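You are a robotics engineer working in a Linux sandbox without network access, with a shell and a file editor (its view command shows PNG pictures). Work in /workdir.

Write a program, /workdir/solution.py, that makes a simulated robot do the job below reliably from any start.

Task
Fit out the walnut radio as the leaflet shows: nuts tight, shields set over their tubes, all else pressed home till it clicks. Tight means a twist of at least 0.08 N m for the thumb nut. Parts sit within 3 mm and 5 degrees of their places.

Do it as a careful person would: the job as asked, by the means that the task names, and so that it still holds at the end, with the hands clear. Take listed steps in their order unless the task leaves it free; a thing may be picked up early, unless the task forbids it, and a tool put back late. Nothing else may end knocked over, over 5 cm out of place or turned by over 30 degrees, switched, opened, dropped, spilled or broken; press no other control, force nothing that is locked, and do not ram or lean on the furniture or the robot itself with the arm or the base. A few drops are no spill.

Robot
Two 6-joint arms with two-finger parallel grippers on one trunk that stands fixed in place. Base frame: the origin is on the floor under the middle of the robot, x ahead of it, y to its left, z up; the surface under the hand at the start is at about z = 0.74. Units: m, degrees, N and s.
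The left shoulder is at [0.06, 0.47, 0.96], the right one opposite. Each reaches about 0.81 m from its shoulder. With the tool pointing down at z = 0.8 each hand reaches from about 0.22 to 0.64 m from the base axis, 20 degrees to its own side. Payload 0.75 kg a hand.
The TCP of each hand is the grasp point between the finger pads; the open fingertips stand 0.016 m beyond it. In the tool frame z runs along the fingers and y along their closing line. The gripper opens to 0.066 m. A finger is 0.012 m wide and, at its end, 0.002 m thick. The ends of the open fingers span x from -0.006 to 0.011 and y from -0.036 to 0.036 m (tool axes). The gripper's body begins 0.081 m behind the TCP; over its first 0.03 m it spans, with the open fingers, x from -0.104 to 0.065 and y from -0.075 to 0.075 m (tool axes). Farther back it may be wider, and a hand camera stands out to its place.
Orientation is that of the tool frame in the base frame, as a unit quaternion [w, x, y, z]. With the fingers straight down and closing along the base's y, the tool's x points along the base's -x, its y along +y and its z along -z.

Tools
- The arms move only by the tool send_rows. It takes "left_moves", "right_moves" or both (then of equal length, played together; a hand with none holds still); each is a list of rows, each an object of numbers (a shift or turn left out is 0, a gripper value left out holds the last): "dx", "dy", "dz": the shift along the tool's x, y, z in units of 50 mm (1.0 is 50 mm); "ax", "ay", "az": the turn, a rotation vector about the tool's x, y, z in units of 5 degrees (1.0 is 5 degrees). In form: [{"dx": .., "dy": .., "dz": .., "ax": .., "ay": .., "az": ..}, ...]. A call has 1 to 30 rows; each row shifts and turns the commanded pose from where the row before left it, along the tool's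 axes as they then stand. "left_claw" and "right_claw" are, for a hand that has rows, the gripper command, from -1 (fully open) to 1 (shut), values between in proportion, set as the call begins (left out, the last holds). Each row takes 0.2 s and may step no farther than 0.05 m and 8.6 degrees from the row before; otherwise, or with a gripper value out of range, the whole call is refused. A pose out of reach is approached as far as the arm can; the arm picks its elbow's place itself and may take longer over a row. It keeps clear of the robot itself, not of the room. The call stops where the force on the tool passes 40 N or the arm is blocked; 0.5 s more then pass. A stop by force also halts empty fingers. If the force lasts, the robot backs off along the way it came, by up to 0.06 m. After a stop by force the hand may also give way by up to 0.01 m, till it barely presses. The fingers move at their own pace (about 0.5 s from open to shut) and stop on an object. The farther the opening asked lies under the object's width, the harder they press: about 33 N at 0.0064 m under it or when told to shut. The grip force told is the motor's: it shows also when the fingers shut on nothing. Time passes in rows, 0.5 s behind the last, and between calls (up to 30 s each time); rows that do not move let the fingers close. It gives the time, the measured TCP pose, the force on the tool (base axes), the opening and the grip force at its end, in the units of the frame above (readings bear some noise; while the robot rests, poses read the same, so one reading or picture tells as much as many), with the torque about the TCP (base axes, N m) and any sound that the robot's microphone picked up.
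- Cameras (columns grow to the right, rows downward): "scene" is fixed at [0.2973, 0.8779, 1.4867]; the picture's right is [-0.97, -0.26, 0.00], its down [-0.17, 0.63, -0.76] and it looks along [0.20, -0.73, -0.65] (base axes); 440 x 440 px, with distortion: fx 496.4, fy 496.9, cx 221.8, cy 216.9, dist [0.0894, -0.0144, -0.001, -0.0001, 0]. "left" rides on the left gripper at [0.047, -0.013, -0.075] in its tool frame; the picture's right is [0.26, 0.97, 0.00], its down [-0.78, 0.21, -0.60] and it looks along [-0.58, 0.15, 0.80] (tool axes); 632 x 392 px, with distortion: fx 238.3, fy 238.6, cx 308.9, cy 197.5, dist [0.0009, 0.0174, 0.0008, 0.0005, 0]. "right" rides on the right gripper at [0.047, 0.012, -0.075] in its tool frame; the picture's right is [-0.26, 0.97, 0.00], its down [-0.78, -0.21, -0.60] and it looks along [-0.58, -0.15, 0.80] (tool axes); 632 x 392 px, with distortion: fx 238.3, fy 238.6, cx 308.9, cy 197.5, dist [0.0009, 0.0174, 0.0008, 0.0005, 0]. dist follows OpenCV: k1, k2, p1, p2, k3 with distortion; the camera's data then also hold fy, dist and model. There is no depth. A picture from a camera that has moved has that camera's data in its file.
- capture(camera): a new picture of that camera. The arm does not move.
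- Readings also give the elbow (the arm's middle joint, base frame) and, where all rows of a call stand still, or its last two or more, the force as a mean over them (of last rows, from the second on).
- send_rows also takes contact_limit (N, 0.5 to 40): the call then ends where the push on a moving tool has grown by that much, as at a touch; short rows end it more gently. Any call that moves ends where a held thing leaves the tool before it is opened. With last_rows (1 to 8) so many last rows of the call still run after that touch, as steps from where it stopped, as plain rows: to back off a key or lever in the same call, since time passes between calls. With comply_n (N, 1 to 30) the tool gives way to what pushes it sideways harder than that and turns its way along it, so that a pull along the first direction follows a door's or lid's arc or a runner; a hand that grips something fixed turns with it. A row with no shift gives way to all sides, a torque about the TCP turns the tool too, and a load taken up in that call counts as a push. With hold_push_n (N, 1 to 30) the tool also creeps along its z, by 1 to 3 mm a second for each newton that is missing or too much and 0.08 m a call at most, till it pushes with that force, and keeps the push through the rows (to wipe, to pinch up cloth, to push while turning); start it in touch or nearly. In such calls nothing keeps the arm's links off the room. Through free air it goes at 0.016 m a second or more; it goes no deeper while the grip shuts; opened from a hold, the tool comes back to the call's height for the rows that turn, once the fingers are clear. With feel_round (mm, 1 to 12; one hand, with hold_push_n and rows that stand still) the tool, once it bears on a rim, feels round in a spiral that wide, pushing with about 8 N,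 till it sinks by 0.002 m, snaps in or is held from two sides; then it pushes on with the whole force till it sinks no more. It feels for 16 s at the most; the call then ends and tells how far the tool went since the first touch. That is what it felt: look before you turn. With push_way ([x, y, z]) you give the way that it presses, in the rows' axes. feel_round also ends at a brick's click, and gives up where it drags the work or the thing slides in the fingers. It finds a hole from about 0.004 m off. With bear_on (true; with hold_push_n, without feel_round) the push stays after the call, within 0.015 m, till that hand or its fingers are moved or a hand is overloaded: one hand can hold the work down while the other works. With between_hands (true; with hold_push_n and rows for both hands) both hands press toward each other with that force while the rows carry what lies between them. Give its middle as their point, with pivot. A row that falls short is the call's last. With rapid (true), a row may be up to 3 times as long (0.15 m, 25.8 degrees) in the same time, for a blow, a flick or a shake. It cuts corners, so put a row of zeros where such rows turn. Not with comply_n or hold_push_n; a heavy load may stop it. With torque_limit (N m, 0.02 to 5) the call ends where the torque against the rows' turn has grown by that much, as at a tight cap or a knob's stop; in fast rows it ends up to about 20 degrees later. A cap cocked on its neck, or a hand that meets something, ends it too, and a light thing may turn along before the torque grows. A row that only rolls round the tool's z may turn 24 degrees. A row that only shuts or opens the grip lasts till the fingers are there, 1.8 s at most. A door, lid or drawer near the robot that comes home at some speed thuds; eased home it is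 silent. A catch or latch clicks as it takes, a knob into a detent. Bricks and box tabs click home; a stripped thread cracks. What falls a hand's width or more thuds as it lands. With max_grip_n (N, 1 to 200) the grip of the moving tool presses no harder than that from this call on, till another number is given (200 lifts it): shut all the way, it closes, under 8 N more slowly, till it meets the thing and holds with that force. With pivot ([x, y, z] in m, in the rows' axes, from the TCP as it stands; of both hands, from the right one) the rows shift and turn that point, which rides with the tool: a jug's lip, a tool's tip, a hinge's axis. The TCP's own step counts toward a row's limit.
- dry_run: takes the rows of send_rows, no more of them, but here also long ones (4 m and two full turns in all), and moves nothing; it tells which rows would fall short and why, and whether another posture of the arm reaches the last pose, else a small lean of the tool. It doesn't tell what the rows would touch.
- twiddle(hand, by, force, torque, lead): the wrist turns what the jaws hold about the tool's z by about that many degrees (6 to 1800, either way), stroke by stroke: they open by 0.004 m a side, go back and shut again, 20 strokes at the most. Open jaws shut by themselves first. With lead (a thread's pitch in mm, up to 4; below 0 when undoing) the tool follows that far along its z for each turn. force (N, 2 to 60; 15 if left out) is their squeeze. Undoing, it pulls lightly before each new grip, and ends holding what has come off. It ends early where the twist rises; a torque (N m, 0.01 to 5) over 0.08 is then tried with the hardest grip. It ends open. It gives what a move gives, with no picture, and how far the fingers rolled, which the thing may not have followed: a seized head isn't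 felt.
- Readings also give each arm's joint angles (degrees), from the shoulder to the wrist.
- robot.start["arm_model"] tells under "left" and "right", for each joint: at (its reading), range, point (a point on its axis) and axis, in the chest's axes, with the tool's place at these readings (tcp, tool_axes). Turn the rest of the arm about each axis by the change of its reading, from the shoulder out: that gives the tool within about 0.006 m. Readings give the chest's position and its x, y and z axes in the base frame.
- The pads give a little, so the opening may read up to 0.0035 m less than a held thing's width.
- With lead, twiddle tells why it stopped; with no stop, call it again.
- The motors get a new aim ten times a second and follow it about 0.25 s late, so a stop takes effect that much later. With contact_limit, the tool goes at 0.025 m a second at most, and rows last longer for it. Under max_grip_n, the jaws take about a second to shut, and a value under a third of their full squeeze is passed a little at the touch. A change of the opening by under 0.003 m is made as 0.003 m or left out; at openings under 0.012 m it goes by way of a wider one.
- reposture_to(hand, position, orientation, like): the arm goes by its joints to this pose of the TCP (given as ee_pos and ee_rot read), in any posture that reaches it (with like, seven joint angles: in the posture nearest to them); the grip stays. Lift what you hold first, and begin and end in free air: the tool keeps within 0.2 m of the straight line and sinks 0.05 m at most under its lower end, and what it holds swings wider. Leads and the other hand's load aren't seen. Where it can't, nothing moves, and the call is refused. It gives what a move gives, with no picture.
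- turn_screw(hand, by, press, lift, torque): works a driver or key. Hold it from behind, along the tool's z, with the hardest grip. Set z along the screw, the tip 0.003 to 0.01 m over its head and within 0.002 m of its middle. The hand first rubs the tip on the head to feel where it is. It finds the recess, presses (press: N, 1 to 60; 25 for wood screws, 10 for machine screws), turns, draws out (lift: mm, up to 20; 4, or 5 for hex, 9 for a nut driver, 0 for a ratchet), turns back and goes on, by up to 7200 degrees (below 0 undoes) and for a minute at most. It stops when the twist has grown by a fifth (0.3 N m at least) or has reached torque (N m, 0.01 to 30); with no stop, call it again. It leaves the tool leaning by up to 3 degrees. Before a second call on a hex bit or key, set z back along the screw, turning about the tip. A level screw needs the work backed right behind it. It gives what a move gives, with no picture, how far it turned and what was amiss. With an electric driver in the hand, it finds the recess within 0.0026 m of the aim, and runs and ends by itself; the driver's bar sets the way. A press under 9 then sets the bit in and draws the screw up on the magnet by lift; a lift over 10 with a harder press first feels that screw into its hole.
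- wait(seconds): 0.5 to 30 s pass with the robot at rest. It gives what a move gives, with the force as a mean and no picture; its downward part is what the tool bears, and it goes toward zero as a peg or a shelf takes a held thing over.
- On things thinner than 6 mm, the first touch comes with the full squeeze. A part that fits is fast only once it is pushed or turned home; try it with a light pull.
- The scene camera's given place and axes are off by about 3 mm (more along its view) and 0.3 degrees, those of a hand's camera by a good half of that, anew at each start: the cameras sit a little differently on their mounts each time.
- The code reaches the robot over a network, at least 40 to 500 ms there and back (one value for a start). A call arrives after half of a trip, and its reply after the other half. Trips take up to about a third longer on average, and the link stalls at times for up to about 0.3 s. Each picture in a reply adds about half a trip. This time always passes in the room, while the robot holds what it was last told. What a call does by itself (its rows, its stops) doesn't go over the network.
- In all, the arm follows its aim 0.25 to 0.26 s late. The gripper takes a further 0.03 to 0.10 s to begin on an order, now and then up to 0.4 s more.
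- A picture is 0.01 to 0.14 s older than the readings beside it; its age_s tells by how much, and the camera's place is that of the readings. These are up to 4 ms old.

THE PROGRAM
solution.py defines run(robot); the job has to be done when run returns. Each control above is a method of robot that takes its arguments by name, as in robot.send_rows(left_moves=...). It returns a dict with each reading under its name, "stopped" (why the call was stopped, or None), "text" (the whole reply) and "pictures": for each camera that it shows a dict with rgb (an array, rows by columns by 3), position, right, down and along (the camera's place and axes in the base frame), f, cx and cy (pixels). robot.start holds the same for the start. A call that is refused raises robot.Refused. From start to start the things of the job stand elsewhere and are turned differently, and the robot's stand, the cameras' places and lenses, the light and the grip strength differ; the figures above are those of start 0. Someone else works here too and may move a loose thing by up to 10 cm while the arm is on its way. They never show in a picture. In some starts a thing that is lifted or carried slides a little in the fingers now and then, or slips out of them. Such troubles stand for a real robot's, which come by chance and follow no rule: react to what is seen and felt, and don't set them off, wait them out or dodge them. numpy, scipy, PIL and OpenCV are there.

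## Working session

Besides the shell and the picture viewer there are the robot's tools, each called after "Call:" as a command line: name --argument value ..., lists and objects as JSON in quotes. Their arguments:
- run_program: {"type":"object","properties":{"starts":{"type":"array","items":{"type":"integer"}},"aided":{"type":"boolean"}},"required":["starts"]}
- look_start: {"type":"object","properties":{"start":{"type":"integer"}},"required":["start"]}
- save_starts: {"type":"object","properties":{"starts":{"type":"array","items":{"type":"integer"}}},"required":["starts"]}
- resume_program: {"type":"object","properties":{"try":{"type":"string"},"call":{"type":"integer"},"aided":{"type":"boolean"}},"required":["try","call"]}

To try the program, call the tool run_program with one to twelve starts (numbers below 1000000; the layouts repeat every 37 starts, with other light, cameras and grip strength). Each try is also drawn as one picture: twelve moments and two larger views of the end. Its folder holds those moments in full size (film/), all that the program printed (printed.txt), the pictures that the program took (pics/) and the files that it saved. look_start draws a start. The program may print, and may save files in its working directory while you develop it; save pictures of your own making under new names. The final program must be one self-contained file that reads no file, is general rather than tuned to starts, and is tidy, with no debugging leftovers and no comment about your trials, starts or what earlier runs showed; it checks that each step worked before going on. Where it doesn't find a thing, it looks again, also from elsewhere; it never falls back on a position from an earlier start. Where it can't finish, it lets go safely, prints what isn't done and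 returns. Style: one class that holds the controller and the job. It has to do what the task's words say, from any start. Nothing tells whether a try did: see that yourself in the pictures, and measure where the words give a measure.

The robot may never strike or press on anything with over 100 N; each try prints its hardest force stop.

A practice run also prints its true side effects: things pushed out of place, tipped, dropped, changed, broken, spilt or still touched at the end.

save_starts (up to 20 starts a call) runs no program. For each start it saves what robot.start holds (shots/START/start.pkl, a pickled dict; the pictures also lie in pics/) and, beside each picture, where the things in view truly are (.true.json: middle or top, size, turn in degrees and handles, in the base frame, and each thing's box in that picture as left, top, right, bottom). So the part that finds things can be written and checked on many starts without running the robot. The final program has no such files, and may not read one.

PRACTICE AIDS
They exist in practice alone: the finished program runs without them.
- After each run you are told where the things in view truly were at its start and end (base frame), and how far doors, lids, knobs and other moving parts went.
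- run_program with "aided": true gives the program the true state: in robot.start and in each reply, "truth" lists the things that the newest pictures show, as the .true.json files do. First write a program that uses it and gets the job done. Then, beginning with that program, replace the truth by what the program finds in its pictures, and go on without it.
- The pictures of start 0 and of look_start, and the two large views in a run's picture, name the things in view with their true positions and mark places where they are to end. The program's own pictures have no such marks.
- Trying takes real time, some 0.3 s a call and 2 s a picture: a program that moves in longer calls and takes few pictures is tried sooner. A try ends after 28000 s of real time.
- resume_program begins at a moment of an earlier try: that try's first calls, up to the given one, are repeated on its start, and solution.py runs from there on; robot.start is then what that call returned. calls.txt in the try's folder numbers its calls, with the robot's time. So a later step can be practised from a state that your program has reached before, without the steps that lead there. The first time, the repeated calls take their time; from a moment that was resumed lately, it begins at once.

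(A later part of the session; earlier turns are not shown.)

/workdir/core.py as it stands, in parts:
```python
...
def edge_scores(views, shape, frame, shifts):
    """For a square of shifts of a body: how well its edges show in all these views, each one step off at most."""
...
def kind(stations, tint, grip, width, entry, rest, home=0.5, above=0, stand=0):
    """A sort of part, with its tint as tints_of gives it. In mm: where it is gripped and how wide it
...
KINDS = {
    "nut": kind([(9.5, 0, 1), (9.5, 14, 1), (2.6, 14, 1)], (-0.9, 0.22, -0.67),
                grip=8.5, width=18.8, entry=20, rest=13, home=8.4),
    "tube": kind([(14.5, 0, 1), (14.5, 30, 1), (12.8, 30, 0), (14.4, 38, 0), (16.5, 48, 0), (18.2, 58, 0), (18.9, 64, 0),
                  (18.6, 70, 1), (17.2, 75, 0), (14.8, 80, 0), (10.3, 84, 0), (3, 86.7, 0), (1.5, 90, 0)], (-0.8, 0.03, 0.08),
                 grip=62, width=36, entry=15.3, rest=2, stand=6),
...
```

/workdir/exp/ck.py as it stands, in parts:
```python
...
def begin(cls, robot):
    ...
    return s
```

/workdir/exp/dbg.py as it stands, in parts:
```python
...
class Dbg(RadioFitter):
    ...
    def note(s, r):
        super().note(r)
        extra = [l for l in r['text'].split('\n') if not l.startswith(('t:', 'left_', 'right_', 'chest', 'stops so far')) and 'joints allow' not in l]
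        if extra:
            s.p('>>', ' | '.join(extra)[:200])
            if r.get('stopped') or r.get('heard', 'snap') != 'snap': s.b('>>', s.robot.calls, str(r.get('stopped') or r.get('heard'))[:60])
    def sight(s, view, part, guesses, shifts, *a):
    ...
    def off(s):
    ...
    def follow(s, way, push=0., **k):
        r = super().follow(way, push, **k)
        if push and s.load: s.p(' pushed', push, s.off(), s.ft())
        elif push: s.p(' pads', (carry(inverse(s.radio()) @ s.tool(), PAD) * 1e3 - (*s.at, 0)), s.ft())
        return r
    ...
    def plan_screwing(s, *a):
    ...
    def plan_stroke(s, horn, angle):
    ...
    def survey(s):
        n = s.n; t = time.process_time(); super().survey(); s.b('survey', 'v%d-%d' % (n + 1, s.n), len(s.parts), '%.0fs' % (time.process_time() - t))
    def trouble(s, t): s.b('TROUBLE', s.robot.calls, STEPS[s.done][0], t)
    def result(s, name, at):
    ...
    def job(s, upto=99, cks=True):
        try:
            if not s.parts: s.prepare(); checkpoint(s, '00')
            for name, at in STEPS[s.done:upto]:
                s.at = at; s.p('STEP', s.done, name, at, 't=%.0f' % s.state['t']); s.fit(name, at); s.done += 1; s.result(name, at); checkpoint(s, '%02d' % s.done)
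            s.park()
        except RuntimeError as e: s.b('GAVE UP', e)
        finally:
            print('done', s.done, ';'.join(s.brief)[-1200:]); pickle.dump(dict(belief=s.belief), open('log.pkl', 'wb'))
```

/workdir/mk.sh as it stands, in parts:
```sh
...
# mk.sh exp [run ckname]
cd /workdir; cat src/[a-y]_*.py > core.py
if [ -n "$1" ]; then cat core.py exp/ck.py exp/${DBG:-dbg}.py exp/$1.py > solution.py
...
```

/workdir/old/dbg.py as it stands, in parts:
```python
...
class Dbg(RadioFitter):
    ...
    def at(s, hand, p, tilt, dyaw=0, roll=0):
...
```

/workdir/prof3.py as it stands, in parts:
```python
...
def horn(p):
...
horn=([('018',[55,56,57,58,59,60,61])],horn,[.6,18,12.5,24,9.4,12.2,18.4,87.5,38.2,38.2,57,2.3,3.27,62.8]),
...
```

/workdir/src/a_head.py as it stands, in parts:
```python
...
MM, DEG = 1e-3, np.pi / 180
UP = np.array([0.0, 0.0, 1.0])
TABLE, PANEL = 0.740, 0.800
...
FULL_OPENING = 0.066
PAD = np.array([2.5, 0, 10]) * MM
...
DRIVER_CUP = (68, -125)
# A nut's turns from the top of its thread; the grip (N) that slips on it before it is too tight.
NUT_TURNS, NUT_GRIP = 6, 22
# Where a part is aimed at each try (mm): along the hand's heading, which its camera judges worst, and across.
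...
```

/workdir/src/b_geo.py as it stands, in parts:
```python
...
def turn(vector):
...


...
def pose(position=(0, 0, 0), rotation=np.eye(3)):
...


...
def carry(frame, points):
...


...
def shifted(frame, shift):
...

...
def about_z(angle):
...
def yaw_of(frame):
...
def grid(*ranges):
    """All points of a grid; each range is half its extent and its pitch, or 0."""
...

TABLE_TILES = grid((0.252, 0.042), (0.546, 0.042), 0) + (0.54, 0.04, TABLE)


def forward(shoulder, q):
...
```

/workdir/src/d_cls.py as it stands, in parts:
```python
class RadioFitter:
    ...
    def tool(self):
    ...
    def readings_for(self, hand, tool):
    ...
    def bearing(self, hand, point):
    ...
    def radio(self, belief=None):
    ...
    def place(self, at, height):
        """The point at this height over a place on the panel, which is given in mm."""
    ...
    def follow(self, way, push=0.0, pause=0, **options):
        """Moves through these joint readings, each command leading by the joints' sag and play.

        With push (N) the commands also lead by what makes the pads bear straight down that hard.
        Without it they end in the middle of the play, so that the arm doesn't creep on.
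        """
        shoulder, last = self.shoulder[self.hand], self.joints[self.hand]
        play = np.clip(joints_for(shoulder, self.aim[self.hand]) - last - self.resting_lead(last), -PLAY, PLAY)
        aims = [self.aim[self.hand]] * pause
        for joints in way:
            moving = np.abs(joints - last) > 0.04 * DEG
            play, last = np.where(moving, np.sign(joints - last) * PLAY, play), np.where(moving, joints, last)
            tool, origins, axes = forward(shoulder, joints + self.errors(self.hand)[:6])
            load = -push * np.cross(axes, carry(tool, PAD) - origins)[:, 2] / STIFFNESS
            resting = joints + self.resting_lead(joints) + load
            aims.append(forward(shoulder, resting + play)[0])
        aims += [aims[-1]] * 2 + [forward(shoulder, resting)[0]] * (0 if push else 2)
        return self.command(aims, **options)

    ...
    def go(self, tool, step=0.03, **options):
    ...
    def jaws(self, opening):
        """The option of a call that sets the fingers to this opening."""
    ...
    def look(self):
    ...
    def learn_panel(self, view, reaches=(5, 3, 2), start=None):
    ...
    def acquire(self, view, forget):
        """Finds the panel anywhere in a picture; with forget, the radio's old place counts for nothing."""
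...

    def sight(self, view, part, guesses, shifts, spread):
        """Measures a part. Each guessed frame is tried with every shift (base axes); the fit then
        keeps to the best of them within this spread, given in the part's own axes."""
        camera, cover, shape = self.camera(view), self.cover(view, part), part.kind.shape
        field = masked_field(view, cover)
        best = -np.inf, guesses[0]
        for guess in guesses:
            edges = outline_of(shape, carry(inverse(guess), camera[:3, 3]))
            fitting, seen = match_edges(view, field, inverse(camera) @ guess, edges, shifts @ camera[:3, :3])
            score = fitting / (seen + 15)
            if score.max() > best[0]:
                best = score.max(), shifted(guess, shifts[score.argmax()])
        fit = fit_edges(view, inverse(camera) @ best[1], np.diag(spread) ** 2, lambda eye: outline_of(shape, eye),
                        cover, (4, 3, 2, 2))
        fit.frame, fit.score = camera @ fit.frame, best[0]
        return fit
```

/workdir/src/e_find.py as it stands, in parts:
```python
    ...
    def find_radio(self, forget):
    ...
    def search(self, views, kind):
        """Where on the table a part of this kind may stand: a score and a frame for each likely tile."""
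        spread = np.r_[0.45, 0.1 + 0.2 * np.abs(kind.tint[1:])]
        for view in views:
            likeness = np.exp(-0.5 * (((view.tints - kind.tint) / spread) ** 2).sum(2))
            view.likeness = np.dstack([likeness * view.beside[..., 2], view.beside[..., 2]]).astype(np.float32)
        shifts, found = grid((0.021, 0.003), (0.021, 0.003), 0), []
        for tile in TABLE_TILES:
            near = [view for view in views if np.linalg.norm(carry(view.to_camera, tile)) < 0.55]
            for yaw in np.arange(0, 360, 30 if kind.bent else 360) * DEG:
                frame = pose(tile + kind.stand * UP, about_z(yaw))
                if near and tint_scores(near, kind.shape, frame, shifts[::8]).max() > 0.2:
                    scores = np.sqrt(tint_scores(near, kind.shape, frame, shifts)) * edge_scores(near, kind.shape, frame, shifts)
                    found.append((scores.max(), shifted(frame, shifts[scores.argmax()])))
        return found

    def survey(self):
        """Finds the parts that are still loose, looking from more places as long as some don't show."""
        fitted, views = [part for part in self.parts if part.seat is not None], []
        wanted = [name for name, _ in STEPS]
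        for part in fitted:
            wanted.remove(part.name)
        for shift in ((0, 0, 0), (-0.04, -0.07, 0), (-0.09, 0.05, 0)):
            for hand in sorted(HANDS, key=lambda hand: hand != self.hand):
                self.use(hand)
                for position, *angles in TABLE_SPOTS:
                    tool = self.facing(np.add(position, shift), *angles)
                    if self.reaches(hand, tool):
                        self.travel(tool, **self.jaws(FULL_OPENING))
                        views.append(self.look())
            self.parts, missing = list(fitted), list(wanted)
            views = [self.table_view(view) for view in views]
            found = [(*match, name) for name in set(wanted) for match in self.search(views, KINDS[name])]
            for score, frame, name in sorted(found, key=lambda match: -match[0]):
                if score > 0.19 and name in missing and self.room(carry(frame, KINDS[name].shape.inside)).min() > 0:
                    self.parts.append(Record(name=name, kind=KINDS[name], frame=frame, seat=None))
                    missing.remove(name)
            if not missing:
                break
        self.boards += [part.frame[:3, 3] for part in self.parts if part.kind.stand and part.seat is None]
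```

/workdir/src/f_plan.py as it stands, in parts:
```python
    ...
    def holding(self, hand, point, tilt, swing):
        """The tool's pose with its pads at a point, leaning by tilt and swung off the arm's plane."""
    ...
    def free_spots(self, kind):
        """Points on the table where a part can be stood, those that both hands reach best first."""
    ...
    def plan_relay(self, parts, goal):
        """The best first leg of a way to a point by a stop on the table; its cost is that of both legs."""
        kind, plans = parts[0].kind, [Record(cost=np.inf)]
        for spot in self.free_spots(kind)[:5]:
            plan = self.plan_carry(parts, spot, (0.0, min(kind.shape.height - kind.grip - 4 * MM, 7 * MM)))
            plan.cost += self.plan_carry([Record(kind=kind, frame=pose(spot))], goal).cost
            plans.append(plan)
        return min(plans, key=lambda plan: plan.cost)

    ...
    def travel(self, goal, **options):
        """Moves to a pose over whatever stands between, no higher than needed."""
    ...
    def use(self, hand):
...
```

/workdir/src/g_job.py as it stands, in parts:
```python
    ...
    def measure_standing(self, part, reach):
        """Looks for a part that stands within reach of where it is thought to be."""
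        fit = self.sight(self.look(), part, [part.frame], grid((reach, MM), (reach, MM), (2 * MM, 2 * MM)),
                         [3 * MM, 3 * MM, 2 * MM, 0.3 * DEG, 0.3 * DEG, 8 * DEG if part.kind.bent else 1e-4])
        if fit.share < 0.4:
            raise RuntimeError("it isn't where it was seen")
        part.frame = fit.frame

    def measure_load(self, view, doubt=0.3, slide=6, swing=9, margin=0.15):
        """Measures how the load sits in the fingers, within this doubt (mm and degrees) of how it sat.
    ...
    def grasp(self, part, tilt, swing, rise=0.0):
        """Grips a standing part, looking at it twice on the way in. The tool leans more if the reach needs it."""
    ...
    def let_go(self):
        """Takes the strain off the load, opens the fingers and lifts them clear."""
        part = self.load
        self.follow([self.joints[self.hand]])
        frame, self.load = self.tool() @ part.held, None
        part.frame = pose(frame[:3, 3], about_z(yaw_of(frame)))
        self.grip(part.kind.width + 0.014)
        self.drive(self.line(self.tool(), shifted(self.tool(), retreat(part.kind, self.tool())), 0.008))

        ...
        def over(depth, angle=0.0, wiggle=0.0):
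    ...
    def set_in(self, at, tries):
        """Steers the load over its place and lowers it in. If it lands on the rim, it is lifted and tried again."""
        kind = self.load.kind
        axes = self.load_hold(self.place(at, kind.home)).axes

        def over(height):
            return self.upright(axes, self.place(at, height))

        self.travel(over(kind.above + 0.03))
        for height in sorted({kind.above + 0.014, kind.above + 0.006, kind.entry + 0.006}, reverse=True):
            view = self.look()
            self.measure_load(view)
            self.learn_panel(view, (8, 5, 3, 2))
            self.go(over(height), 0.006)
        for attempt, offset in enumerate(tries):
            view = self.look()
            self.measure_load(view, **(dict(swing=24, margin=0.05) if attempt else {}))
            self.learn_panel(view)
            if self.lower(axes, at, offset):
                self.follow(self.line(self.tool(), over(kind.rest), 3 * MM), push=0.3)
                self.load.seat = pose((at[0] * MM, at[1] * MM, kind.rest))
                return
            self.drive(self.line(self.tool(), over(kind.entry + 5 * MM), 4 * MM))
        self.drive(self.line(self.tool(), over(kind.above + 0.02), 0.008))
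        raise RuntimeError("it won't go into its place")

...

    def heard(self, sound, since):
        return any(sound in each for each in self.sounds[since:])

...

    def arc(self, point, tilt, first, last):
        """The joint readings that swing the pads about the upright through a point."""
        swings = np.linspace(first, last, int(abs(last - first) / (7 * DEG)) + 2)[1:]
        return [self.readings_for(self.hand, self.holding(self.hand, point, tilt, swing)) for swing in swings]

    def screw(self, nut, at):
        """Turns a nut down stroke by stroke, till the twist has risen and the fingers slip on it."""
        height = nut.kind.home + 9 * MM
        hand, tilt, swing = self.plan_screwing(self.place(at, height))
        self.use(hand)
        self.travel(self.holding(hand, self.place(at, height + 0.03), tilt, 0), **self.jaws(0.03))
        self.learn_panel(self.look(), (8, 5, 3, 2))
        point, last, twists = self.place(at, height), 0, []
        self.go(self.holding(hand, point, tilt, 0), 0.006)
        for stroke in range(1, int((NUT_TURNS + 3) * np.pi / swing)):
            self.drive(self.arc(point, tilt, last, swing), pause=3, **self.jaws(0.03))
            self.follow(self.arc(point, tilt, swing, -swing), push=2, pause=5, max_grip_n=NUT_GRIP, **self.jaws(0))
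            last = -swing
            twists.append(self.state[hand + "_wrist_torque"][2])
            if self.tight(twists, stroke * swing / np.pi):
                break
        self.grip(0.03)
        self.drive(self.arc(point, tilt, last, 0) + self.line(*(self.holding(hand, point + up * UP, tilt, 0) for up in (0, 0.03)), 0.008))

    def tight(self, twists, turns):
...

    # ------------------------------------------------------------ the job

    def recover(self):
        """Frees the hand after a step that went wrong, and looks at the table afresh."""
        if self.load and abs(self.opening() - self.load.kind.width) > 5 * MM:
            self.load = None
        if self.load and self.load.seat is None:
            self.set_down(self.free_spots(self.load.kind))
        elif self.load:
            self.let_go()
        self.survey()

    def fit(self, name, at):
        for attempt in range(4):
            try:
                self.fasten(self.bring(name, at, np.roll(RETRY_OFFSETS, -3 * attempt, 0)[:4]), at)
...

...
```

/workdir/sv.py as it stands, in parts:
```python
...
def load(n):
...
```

```bash
cd /workdir; python3 - <<'E'
def sub(p,*pairs):
    t=open(p).read()
    for a,b in pairs:
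        assert a in t,(p,a); t=t.replace(a,b)
    open(p,'w').write(t)
open('/workdir/ed.py','w').write('''def sub(p,*pairs):
    p='/workdir/'+p; t=open(p).read()
    for a,b in pairs:
        assert a in t,(p,a); t=t.replace(a,b)
    open(p,'w').write(t)
def cut(p,a,b,new):
    p='/workdir/'+p; t=open(p).read(); i=t.index(a); j=t.index(b,i) if b else len(t); open(p,'w').write(t[:i]+new+t[j:])
''')
import sys; sys.path.insert(0,'/workdir')
from ed import *
sub('src/a_head.py',("""# A nut's turns from the top of its thread; the grip (N) that slips on it before it is too tight.
NUT_TURNS, NUT_GRIP = 6, 22""","""# A nut's turns from the top of its thread, its twist when tight (N m) and a grip (N) that slips before it strips.
NUT_TURNS, NUT_TWIST, NUT_GRIP = 6, 0.14, 26"""))
sub('src/d_cls.py',("""        for joints in way:
            moving""","""        for joints, force in zip(way, np.broadcast_to(push, len(way))):
            moving"""),("load = -push * np.cross","load = -force * np.cross"),("* (0 if push else 2)","* (0 if force else 2)"),
("With push (N) the commands","With push (N, or one for each) the commands"),
('''    def sight(self''','''    def follow_radio(self, view, drift=0.5):
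        """Learns from a picture of the panel, which may have slid by about drift (mm) or been moved."""
        self.doubt[30:, 30:] += np.diag([MM, MM, 0.2 * DEG]) ** 2 * drift ** 2
        if not (self.learn_panel(view, (8, 5, 3, 2)).good or self.acquire(view, True).good):
            raise RuntimeError("the radio isn't where it was")

    def sight(self'''))
sub('src/e_find.py',('''                    self.parts.append(Record(name=name, kind=KINDS[name], frame=frame, seat=None))
''','''                    if KINDS[name].bent:
                        frames = [frame @ pose(rotation=about_z(yaw)) for yaw in grid((20 * DEG, 4 * DEG))[:, 0]]
                        frame = max(frames, key=lambda each: edge_scores(views, KINDS[name].shape, each, TILE_SHIFTS).max())
                    self.parts.append(Record(name=name, kind=KINDS[name], frame=frame, seat=None))
'''),("        shifts, found = grid((0.021, 0.003), (0.021, 0.003), 0), []\n","        shifts, found = TILE_SHIFTS, []\n"))
sub('src/b_geo.py',("+ (0.54, 0.04, TABLE)\n","+ (0.54, 0.04, TABLE)\nTILE_SHIFTS = grid((0.021, 0.003), (0.021, 0.003), 0)\n"))
sub('src/g_job.py',("8 * DEG if part.kind.bent else 1e-4])","5 * DEG if part.kind.bent and part.seat is None else 1e-4])"),
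("        self.follow([self.joints[self.hand]])\n","        self.follow([self.joints[self.hand]], push=2)\n"),
('''        self.travel(over(kind.above + 0.03))
        for height in sorted({kind.above + 0.014, kind.above + 0.006, kind.entry + 0.006}, reverse=True):
            view = self.look()
            self.measure_load(view)
            self.learn_panel(view, (8, 5, 3, 2))
            self.go(over(height), 0.006)
''','''        self.travel(over(kind.above + 0.03))
        for height in sorted({kind.above + 0.014, kind.above + 0.006, kind.entry + 0.006}, reverse=True):
            view = self.look()
            self.measure_load(view)
            if not kind.bent:
                self.follow_radio(view)
            self.go(over(height), 0.006)
'''))
cut('src/g_job.py','    def heard(','    def arc(','''    def clicks_owed(self):
        """How many clicks the step at hand still lacks: its own, and one for each part that came out again."""
        return 1 + sum(sound.count("pop") - sound.count("snap") for sound in self.sounds)

    def press(self):
        """Presses the load down, harder each time, till it clicks, and eases off."""
        goal = self.readings_for(self.hand, shifted(self.tool(), -1.5 * MM * UP))
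        for push in (8, 14, 20, 26, 32):
            self.follow([goal], push=push)
            if self.clicks_owed() < 1:
                break
        self.follow([self.joints[self.hand]] * 5, push=np.linspace(push, 3, 6)[1:])

''')
cut('src/g_job.py','    def screw(','    # ------------------------------------------------------------ the job','''    def swing_about(self, point):
        """How far the tool is now swung off the arm's plane through a point."""
        x, y = self.tool()[:2, 1]
        return (np.arctan2(-x, y) - self.bearing(self.hand, point) + np.pi) % (2 * np.pi) - np.pi

    def screw(self, nut, at):
        """Turns a nut down stroke by stroke, till two strokes in a row are stopped by its twist."""
        height = nut.kind.home + 9 * MM
        hand, tilt, swing = self.plan_screwing(self.place(at, height))
        self.use(hand)

        def swung(last, **options):
            point = self.place(at, height)
            return self.follow(self.arc(point, tilt, self.swing_about(point), last), **options)

        self.travel(self.holding(hand, self.place(at, height + 0.03), tilt, 0), **self.jaws(0.03))
        self.follow_radio(self.look())
        self.go(self.holding(hand, self.place(at, height), tilt, 0), 0.006)
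        stops = 0
        for stroke in range(int((NUT_TURNS + 3) * np.pi / swing)):
            swung(swing, pause=3, **self.jaws(0.03))
            if stroke % 3 == 0 or stops:
                self.follow_radio(self.look())
            stopped = swung(-swing, push=2, pause=5, max_grip_n=NUT_GRIP, torque_limit=NUT_TWIST, **self.jaws(0))
            stops = stops + 1 if stopped else 0
            if stops == 2:
                break
        swung(0, pause=3, **self.jaws(0.03))
        self.go(self.holding(hand, self.place(at, height + 0.03), tilt, 0), 0.008)
        if stops < 2:
            raise RuntimeError("it doesn't get tight")

    def horn_angle(self, horn):
        """Looks at the horn from above; returns how far it has still to turn. It goes the long way
        round, which keeps its bell off the hand."""
        foot = horn.frame[:3, 3]
        point = foot - 0.17 * about_z(self.bearing(self.hand, foot))[:, 0]
        self.travel(self.holding(self.hand, np.r_[point[:2], 1.07], 10 * DEG, 0), **self.jaws(FULL_OPENING))
        view = self.look()
        self.learn_panel(view, (8, 5, 3, 2))
        guesses = [pose(horn.frame[:3, 3], about_z(yaw_of(horn.frame) + yaw)) for yaw in grid((30 * DEG, 2 * DEG))[:, 0]]
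        fit = self.sight(view, horn, guesses, grid((2 * MM, MM), (2 * MM, MM), 0), [MM, MM, MM, 0.5 * DEG, 0.5 * DEG, 3 * DEG])
        if fit.share < 0.4:
            raise RuntimeError("it isn't where it was put")
        self.seat(horn, DRIVER_CUP, horn.kind.rest, yaw_of(fit.frame))
        return (np.pi - yaw_of(horn.seat) + 1) % (2 * np.pi) - 1

    def turn_horn(self, horn):
        """Turns the horn in its socket till its bell faces the front, and presses it home."""
        for _ in range(7):
            angle = self.horn_angle(horn)
            if abs(angle) < 3 * DEG and self.clicks_owed() < 1:
                return
            tilt, first, last = self.plan_stroke(horn, angle)
            self.grasp(horn, tilt, first)
            self.follow(self.arc(carry(self.tool(), PAD), tilt, first, last), push=1.5)
            if abs(angle) < 15 * DEG:
                self.press()
            self.let_go()
            self.seat(horn, DRIVER_CUP, horn.kind.rest, yaw_of(horn.frame))
        raise RuntimeError("it won't turn and click")

    def seat(self, part, at, height, yaw=0.0):
        """Notes that a part stands in its place, and so moves with the radio."""
        part.seat = pose((at[0] * MM, at[1] * MM, height), about_z(yaw - yaw_of(self.radio())))
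        part.frame = self.radio() @ part.seat

    def fasten(self, part, at):
        clicks = part.name not in ("nut", "shield")
        if clicks and not part.kind.bent:
            self.press()
        self.let_go()
        self.seat(part, at, part.kind.rest, yaw_of(part.frame))
        if part.name == "nut":
            self.screw(part, at)
        if part.kind.bent:
            self.turn_horn(part)
        if clicks and self.clicks_owed() > 0:
            raise RuntimeError("it didn't click")
        self.seat(part, at, part.kind.home, yaw_of(part.frame))

''')
sub('src/g_job.py',("                self.load.seat = pose((at[0] * MM, at[1] * MM, kind.rest))\n","                self.seat(self.load, at, kind.rest)\n"),
("    def fit(self, name, at):\n","    def fit(self, name, at):\n        self.sounds.clear()\n"),
("        self.survey()\n\n    def fit","        self.find_radio(forget=True)\n        self.survey()\n\n    def fit"))
sub('src/f_plan.py',("self.free_spots(kind)[:5]","self.free_spots(kind)[:4]"))
sub('exp/dbg.py',("        if push and s.load: s.p(' pushed', push,","        push = np.ravel(push)[-1]\n        if push and s.load: s.p(' pushed', push,"),
("            s.p('>>', ' | '.join(extra)[:200])","            s.p('>>', ' | '.join(extra)[:130])"),
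("if r.get('stopped') or r.get('heard', 'snap') != 'snap':","if (r.get('stopped') and 'torque' not in r['stopped']) or r.get('heard', 'snap') != 'snap':"),
("STEPS[s.done][0], t)","STEPS[s.done][0], str(t)[:50])"),("s.b('GAVE UP', e)","s.b('GAVE UP', str(e)[:50])"))
E
cat > exp/f2.py <<'E'
def run(robot):
    begin(Dbg, robot).job(3)
E
./mk.sh f2 027_start12 00
```

```text
runs/027_start12 call 52
```

```bash
cd /workdir; ls; ls runs | tail -5; wc -l src/*; cat mk.sh; cat exp/dbg.py exp/f1.py exp/f2.py exp/ck.py | head -200
```

```text
arm1.pkl
arm1.py
arm2.py
cal1.py
cal2.py
cal3.py
cal4.py
core.py
cov.py
crop.py
det1.py
det2.py
det3.py
det4.py
dv.py
ed.py
elev.py
exp
fing.py
fing2.py
full.py
geo.py
horn1.py
kb.py
lf.py
mk.sh
mont.py
o1.txt
o2.txt
old
ortho.py
pics
pl.py
poses1.pkl
poses2.pkl
poses3.pkl
prof.py
prof2.py
prof3.py
prof4.py
prof5.py
rmont.py
runs
shots
solution.py
src
start0
sv.py
t1.py
t2.py
t3.py
t4.py
t5.py
t6.py
t7.py
tr.py
v
vis.py
z.py
026_start7
026_start9
027_start0
027_start1
027_start12
   75 src/a_head.py
   94 src/b_geo.py
  197 src/c_vis.py
   84 src/c_wshape.py
   66 src/c_xkinds.py
  278 src/d_cls.py
   76 src/e_find.py
  139 src/f_plan.py
  287 src/g_job.py
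 1296 total
#!/bin/bash
# mk.sh exp [run ckname]
cd /workdir; cat src/[a-y]_*.py > core.py
if [ -n "$1" ]; then cat core.py exp/ck.py exp/${DBG:-dbg}.py exp/$1.py > solution.py
python3 - "$2" "$3" <<'P'
import sys,pickle,zlib,base64,glob
ck=''
if sys.argv[1]:
    run=glob.glob('runs/'+sys.argv[1]+'*')[0]
    n,d=pickle.load(open(f'{run}/ck_{sys.argv[2]}.pkl','rb')); st=pickle.load(open('shots/0/start.pkl','rb')); st.pop('pictures')
    ck=base64.b64encode(zlib.compress(pickle.dumps((n,d,st)))).decode(); print(run,'call',n)
open('solution.py','a').write('\nCK = %r\n'%ck)
P
fi

np.set_printoptions(precision=1, suppress=True, linewidth=200)
class Dbg(RadioFitter):
    def __init__(s, robot):
        s.n = 0; s.latest = []; s.at = (0, 0); s.brief = []; s.logf = None
        super().__init__(robot)
    def p(s, *a):
        with open('log.txt', 'a') as f: print('%4d' % s.robot.calls, *a, file=f)
    def b(s, *a): s.brief.append(' '.join(map(str, a))); s.p('##', *a)
    def look(s):
        r = s.robot.capture(camera=s.hand); shot = r['pictures'][s.hand]; t = r.get('truth') or []
        if isinstance(t, dict): t = t.get('things', sum([v if isinstance(v, list) else v.get('things', []) for v in t.values()], []))
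        s.latest = t
        view = s.view_of(s.hand, shot, s.opening()); s.n += 1; view.n = s.n
        ps = [(p.name, p.frame, getattr(p, 'held', None) if p is s.load else None) for p in s.parts]
        shot = dict(shot); shot['jpg'] = cv2.imencode('.jpg', shot.pop('rgb'), [cv2.IMWRITE_JPEG_QUALITY, 97, cv2.IMWRITE_JPEG_SAMPLING_FACTOR, cv2.IMWRITE_JPEG_SAMPLING_FACTOR_444])[1]
        pickle.dump(dict(hand=s.hand, shot=shot, opening=s.opening(), belief=s.belief, doubt=s.doubt, truth=s.latest, ps=ps), open('v%03d.pkl' % s.n, 'wb'))
        return view
    def ft(s): h = s.hand; return 'F%s T%.2f w%.1f g%.0f' % (np.round(s.state[h + '_ft_force']).astype(int), s.state[h + '_wrist_torque'][2], s.opening() * 1e3, s.state[h + '_finger_force'])
    def note(s, r):
        super().note(r)
        extra = [l for l in r['text'].split('\n') if not l.startswith(('t:', 'left_', 'right_', 'chest', 'stops so far')) and 'joints allow' not in l]
        if extra:
            s.p('>>', ' | '.join(extra)[:130])
            if (r.get('stopped') and 'torque' not in r['stopped']) or r.get('heard', 'snap') != 'snap': s.b('>>', s.robot.calls, str(r.get('stopped') or r.get('heard'))[:60])
    def sight(s, view, part, guesses, shifts, *a):
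        r = super().sight(view, part, guesses, shifts, *a); frame = guesses[len(guesses) // 2]
        t = 'sc%.2f sh%.2f n%d d%s lean%s%s' % (r.score, r.share, r.count, (r.frame - frame)[:3, 3] * 1e3, np.degrees(r.frame[:2, 2]), ' yaw %.1f' % np.degrees(yaw_of(r.frame) - yaw_of(s.radio())) if part.kind.bent else '')
        if part is s.load and len(shifts) == 1: s.firm = t
        else: s.p(' v%d' % view.n, part.name, 'HELD %s |' % s.firm if part is s.load else '', t)
        return r
    def learn_panel(s, view, *a):
        T = inverse(s.radio()) @ s.tool_at(view.hand, view.joints); r = super().learn_panel(view, *a)
        s.p(' panel v%d' % view.n, r.good, '%.2f n%d' % (r.share, r.count), 'tool shift', (inverse(s.radio()) @ s.tool_at(view.hand, view.joints) - T)[:3, 3] * 1e3); return r
    def settle(s, tool, point, *a, **k):
        n = s.robot.calls; super().settle(tool, point, *a, **k); s.p(' settled in', s.robot.calls - n, (carry(s.tool(), point) - carry(tool, point)) * 1e3)
    def off(s):
        P = inverse(s.radio()) @ s.tool() @ s.load.held
        return np.r_[P[:3, 3] * 1e3 - (*s.at, 0), np.degrees(P[:2, 2])]
    def follow(s, way, push=0., **k):
        r = super().follow(way, push, **k)
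        push = np.ravel(push)[-1]
        if push and s.load: s.p(' pushed', push, s.off(), s.ft())
        elif push: s.p(' pads', (carry(inverse(s.radio()) @ s.tool(), PAD) * 1e3 - (*s.at, 0)), s.ft())
        return r
    def lower(s, axes, at, offset):
        r = super().lower(axes, at, offset); s.p('LOWER', s.load.name, offset, r)
        if not r: s.b('miss', s.load.name)
        return r
    def take(s, part, hold):
        s.p('TAKE', part.name, hold.hand, part.frame[:3, 3] * 1e3, 'cost %.1f tilt %.0f swing %.0f rise %.0f' % (hold.cost, hold.tilt / DEG, hold.swing / DEG, hold.rise * 1e3)); super().take(part, hold)
    def set_down(s, spots):
        s.b('set down', s.load.name); super().set_down(spots)
    def plan_screwing(s, *a):
        r = super().plan_screwing(*a); s.p('SCREW', r[0], r[1] / DEG, r[2] / DEG); return r
    def plan_stroke(s, horn, angle):
        r = super().plan_stroke(horn, angle); s.p('STROKE', angle / DEG, np.array(r) / DEG); return r
    def search(s, views, kind):
        r = super().search(views, kind); got = []
        for sc, F in sorted(r, key=lambda c: -c[0]):
            if len(got) < 6 and sc > .12 and all(np.linalg.norm(F[:2, 3] - g[1:]) > .03 for g in got): got.append(np.r_[sc, F[:2, 3]])
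        s.p(' search', [k for k in KINDS if KINDS[k] is kind][0], ' '.join('%.2f(%.3f,%.3f)' % tuple(g) for g in got)); return r
    def survey(s):
        n = s.n; t = time.process_time(); super().survey(); s.b('survey', 'v%d-%d' % (n + 1, s.n), len(s.parts), '%.0fs' % (time.process_time() - t))
    def trouble(s, t): s.b('TROUBLE', s.robot.calls, STEPS[s.done][0], str(t)[:50])
    def result(s, name, at):
        s.look(); R = [x for x in s.latest if 'walnut' in x['name']]
        if not R: return
        F = inverse(pose((*R[0]['centre'][:2], PANEL), about_z((R[0]['yaw'] + 90) * DEG)))
        for x in s.latest:
            q = carry(F, (*x['centre'][:2], x['foot_top_z'][0])) * 1e3 - (*at, 0)
            if x['name'].endswith(name) and (np.hypot(*q[:2]) < 15 or name == 'horn'): s.p('TRUE', name, q, x['yaw'] - R[0]['yaw'])
    def job(s, upto=99, cks=True):
        try:
            if not s.parts: s.prepare(); checkpoint(s, '00')
            for name, at in STEPS[s.done:upto]:
                s.at = at; s.p('STEP', s.done, name, at, 't=%.0f' % s.state['t']); s.fit(name, at); s.done += 1; s.result(name, at); checkpoint(s, '%02d' % s.done)
            s.park()
        except RuntimeError as e: s.b('GAVE UP', str(e)[:50])
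        finally:
            print('done', s.done, ';'.join(s.brief)[-1200:]); pickle.dump(dict(belief=s.belief), open('log.pkl', 'wb'))
def run(robot):
    begin(Dbg, robot).job()
def run(robot):
    begin(Dbg, robot).job(3)

import pickle, base64, time, zlib
class Count:
    def __init__(s, robot, n=0): s.r, s.calls = robot, n; s.start = robot.start; s.Refused = robot.Refused
    def __getattr__(s, name):
        f = getattr(s.r, name)
        def g(**k):
            s.calls += 1; return f(**k)
        return g
def checkpoint(s, name):
    d = {k: v for k, v in s.__dict__.items() if k not in ('robot', 'log', 'latest', 'panel_edges', 'cups', 'shapes', 'views')}
    d['state'] = {k: v for k, v in s.state.items() if k != 'pictures'}
    pickle.dump((s.robot.calls, d), open('ck_%s.pkl' % name, 'wb'))
def begin(cls, robot):
    if not CK: return cls(Count(robot))
    n, d, start = pickle.loads(zlib.decompress(base64.b64decode(CK)))
    c = Count(robot, n); c.start = start; s = cls(c); s.__dict__.update(d)
    for p in s.parts: p.kind = KINDS[p.name]
    return s
```

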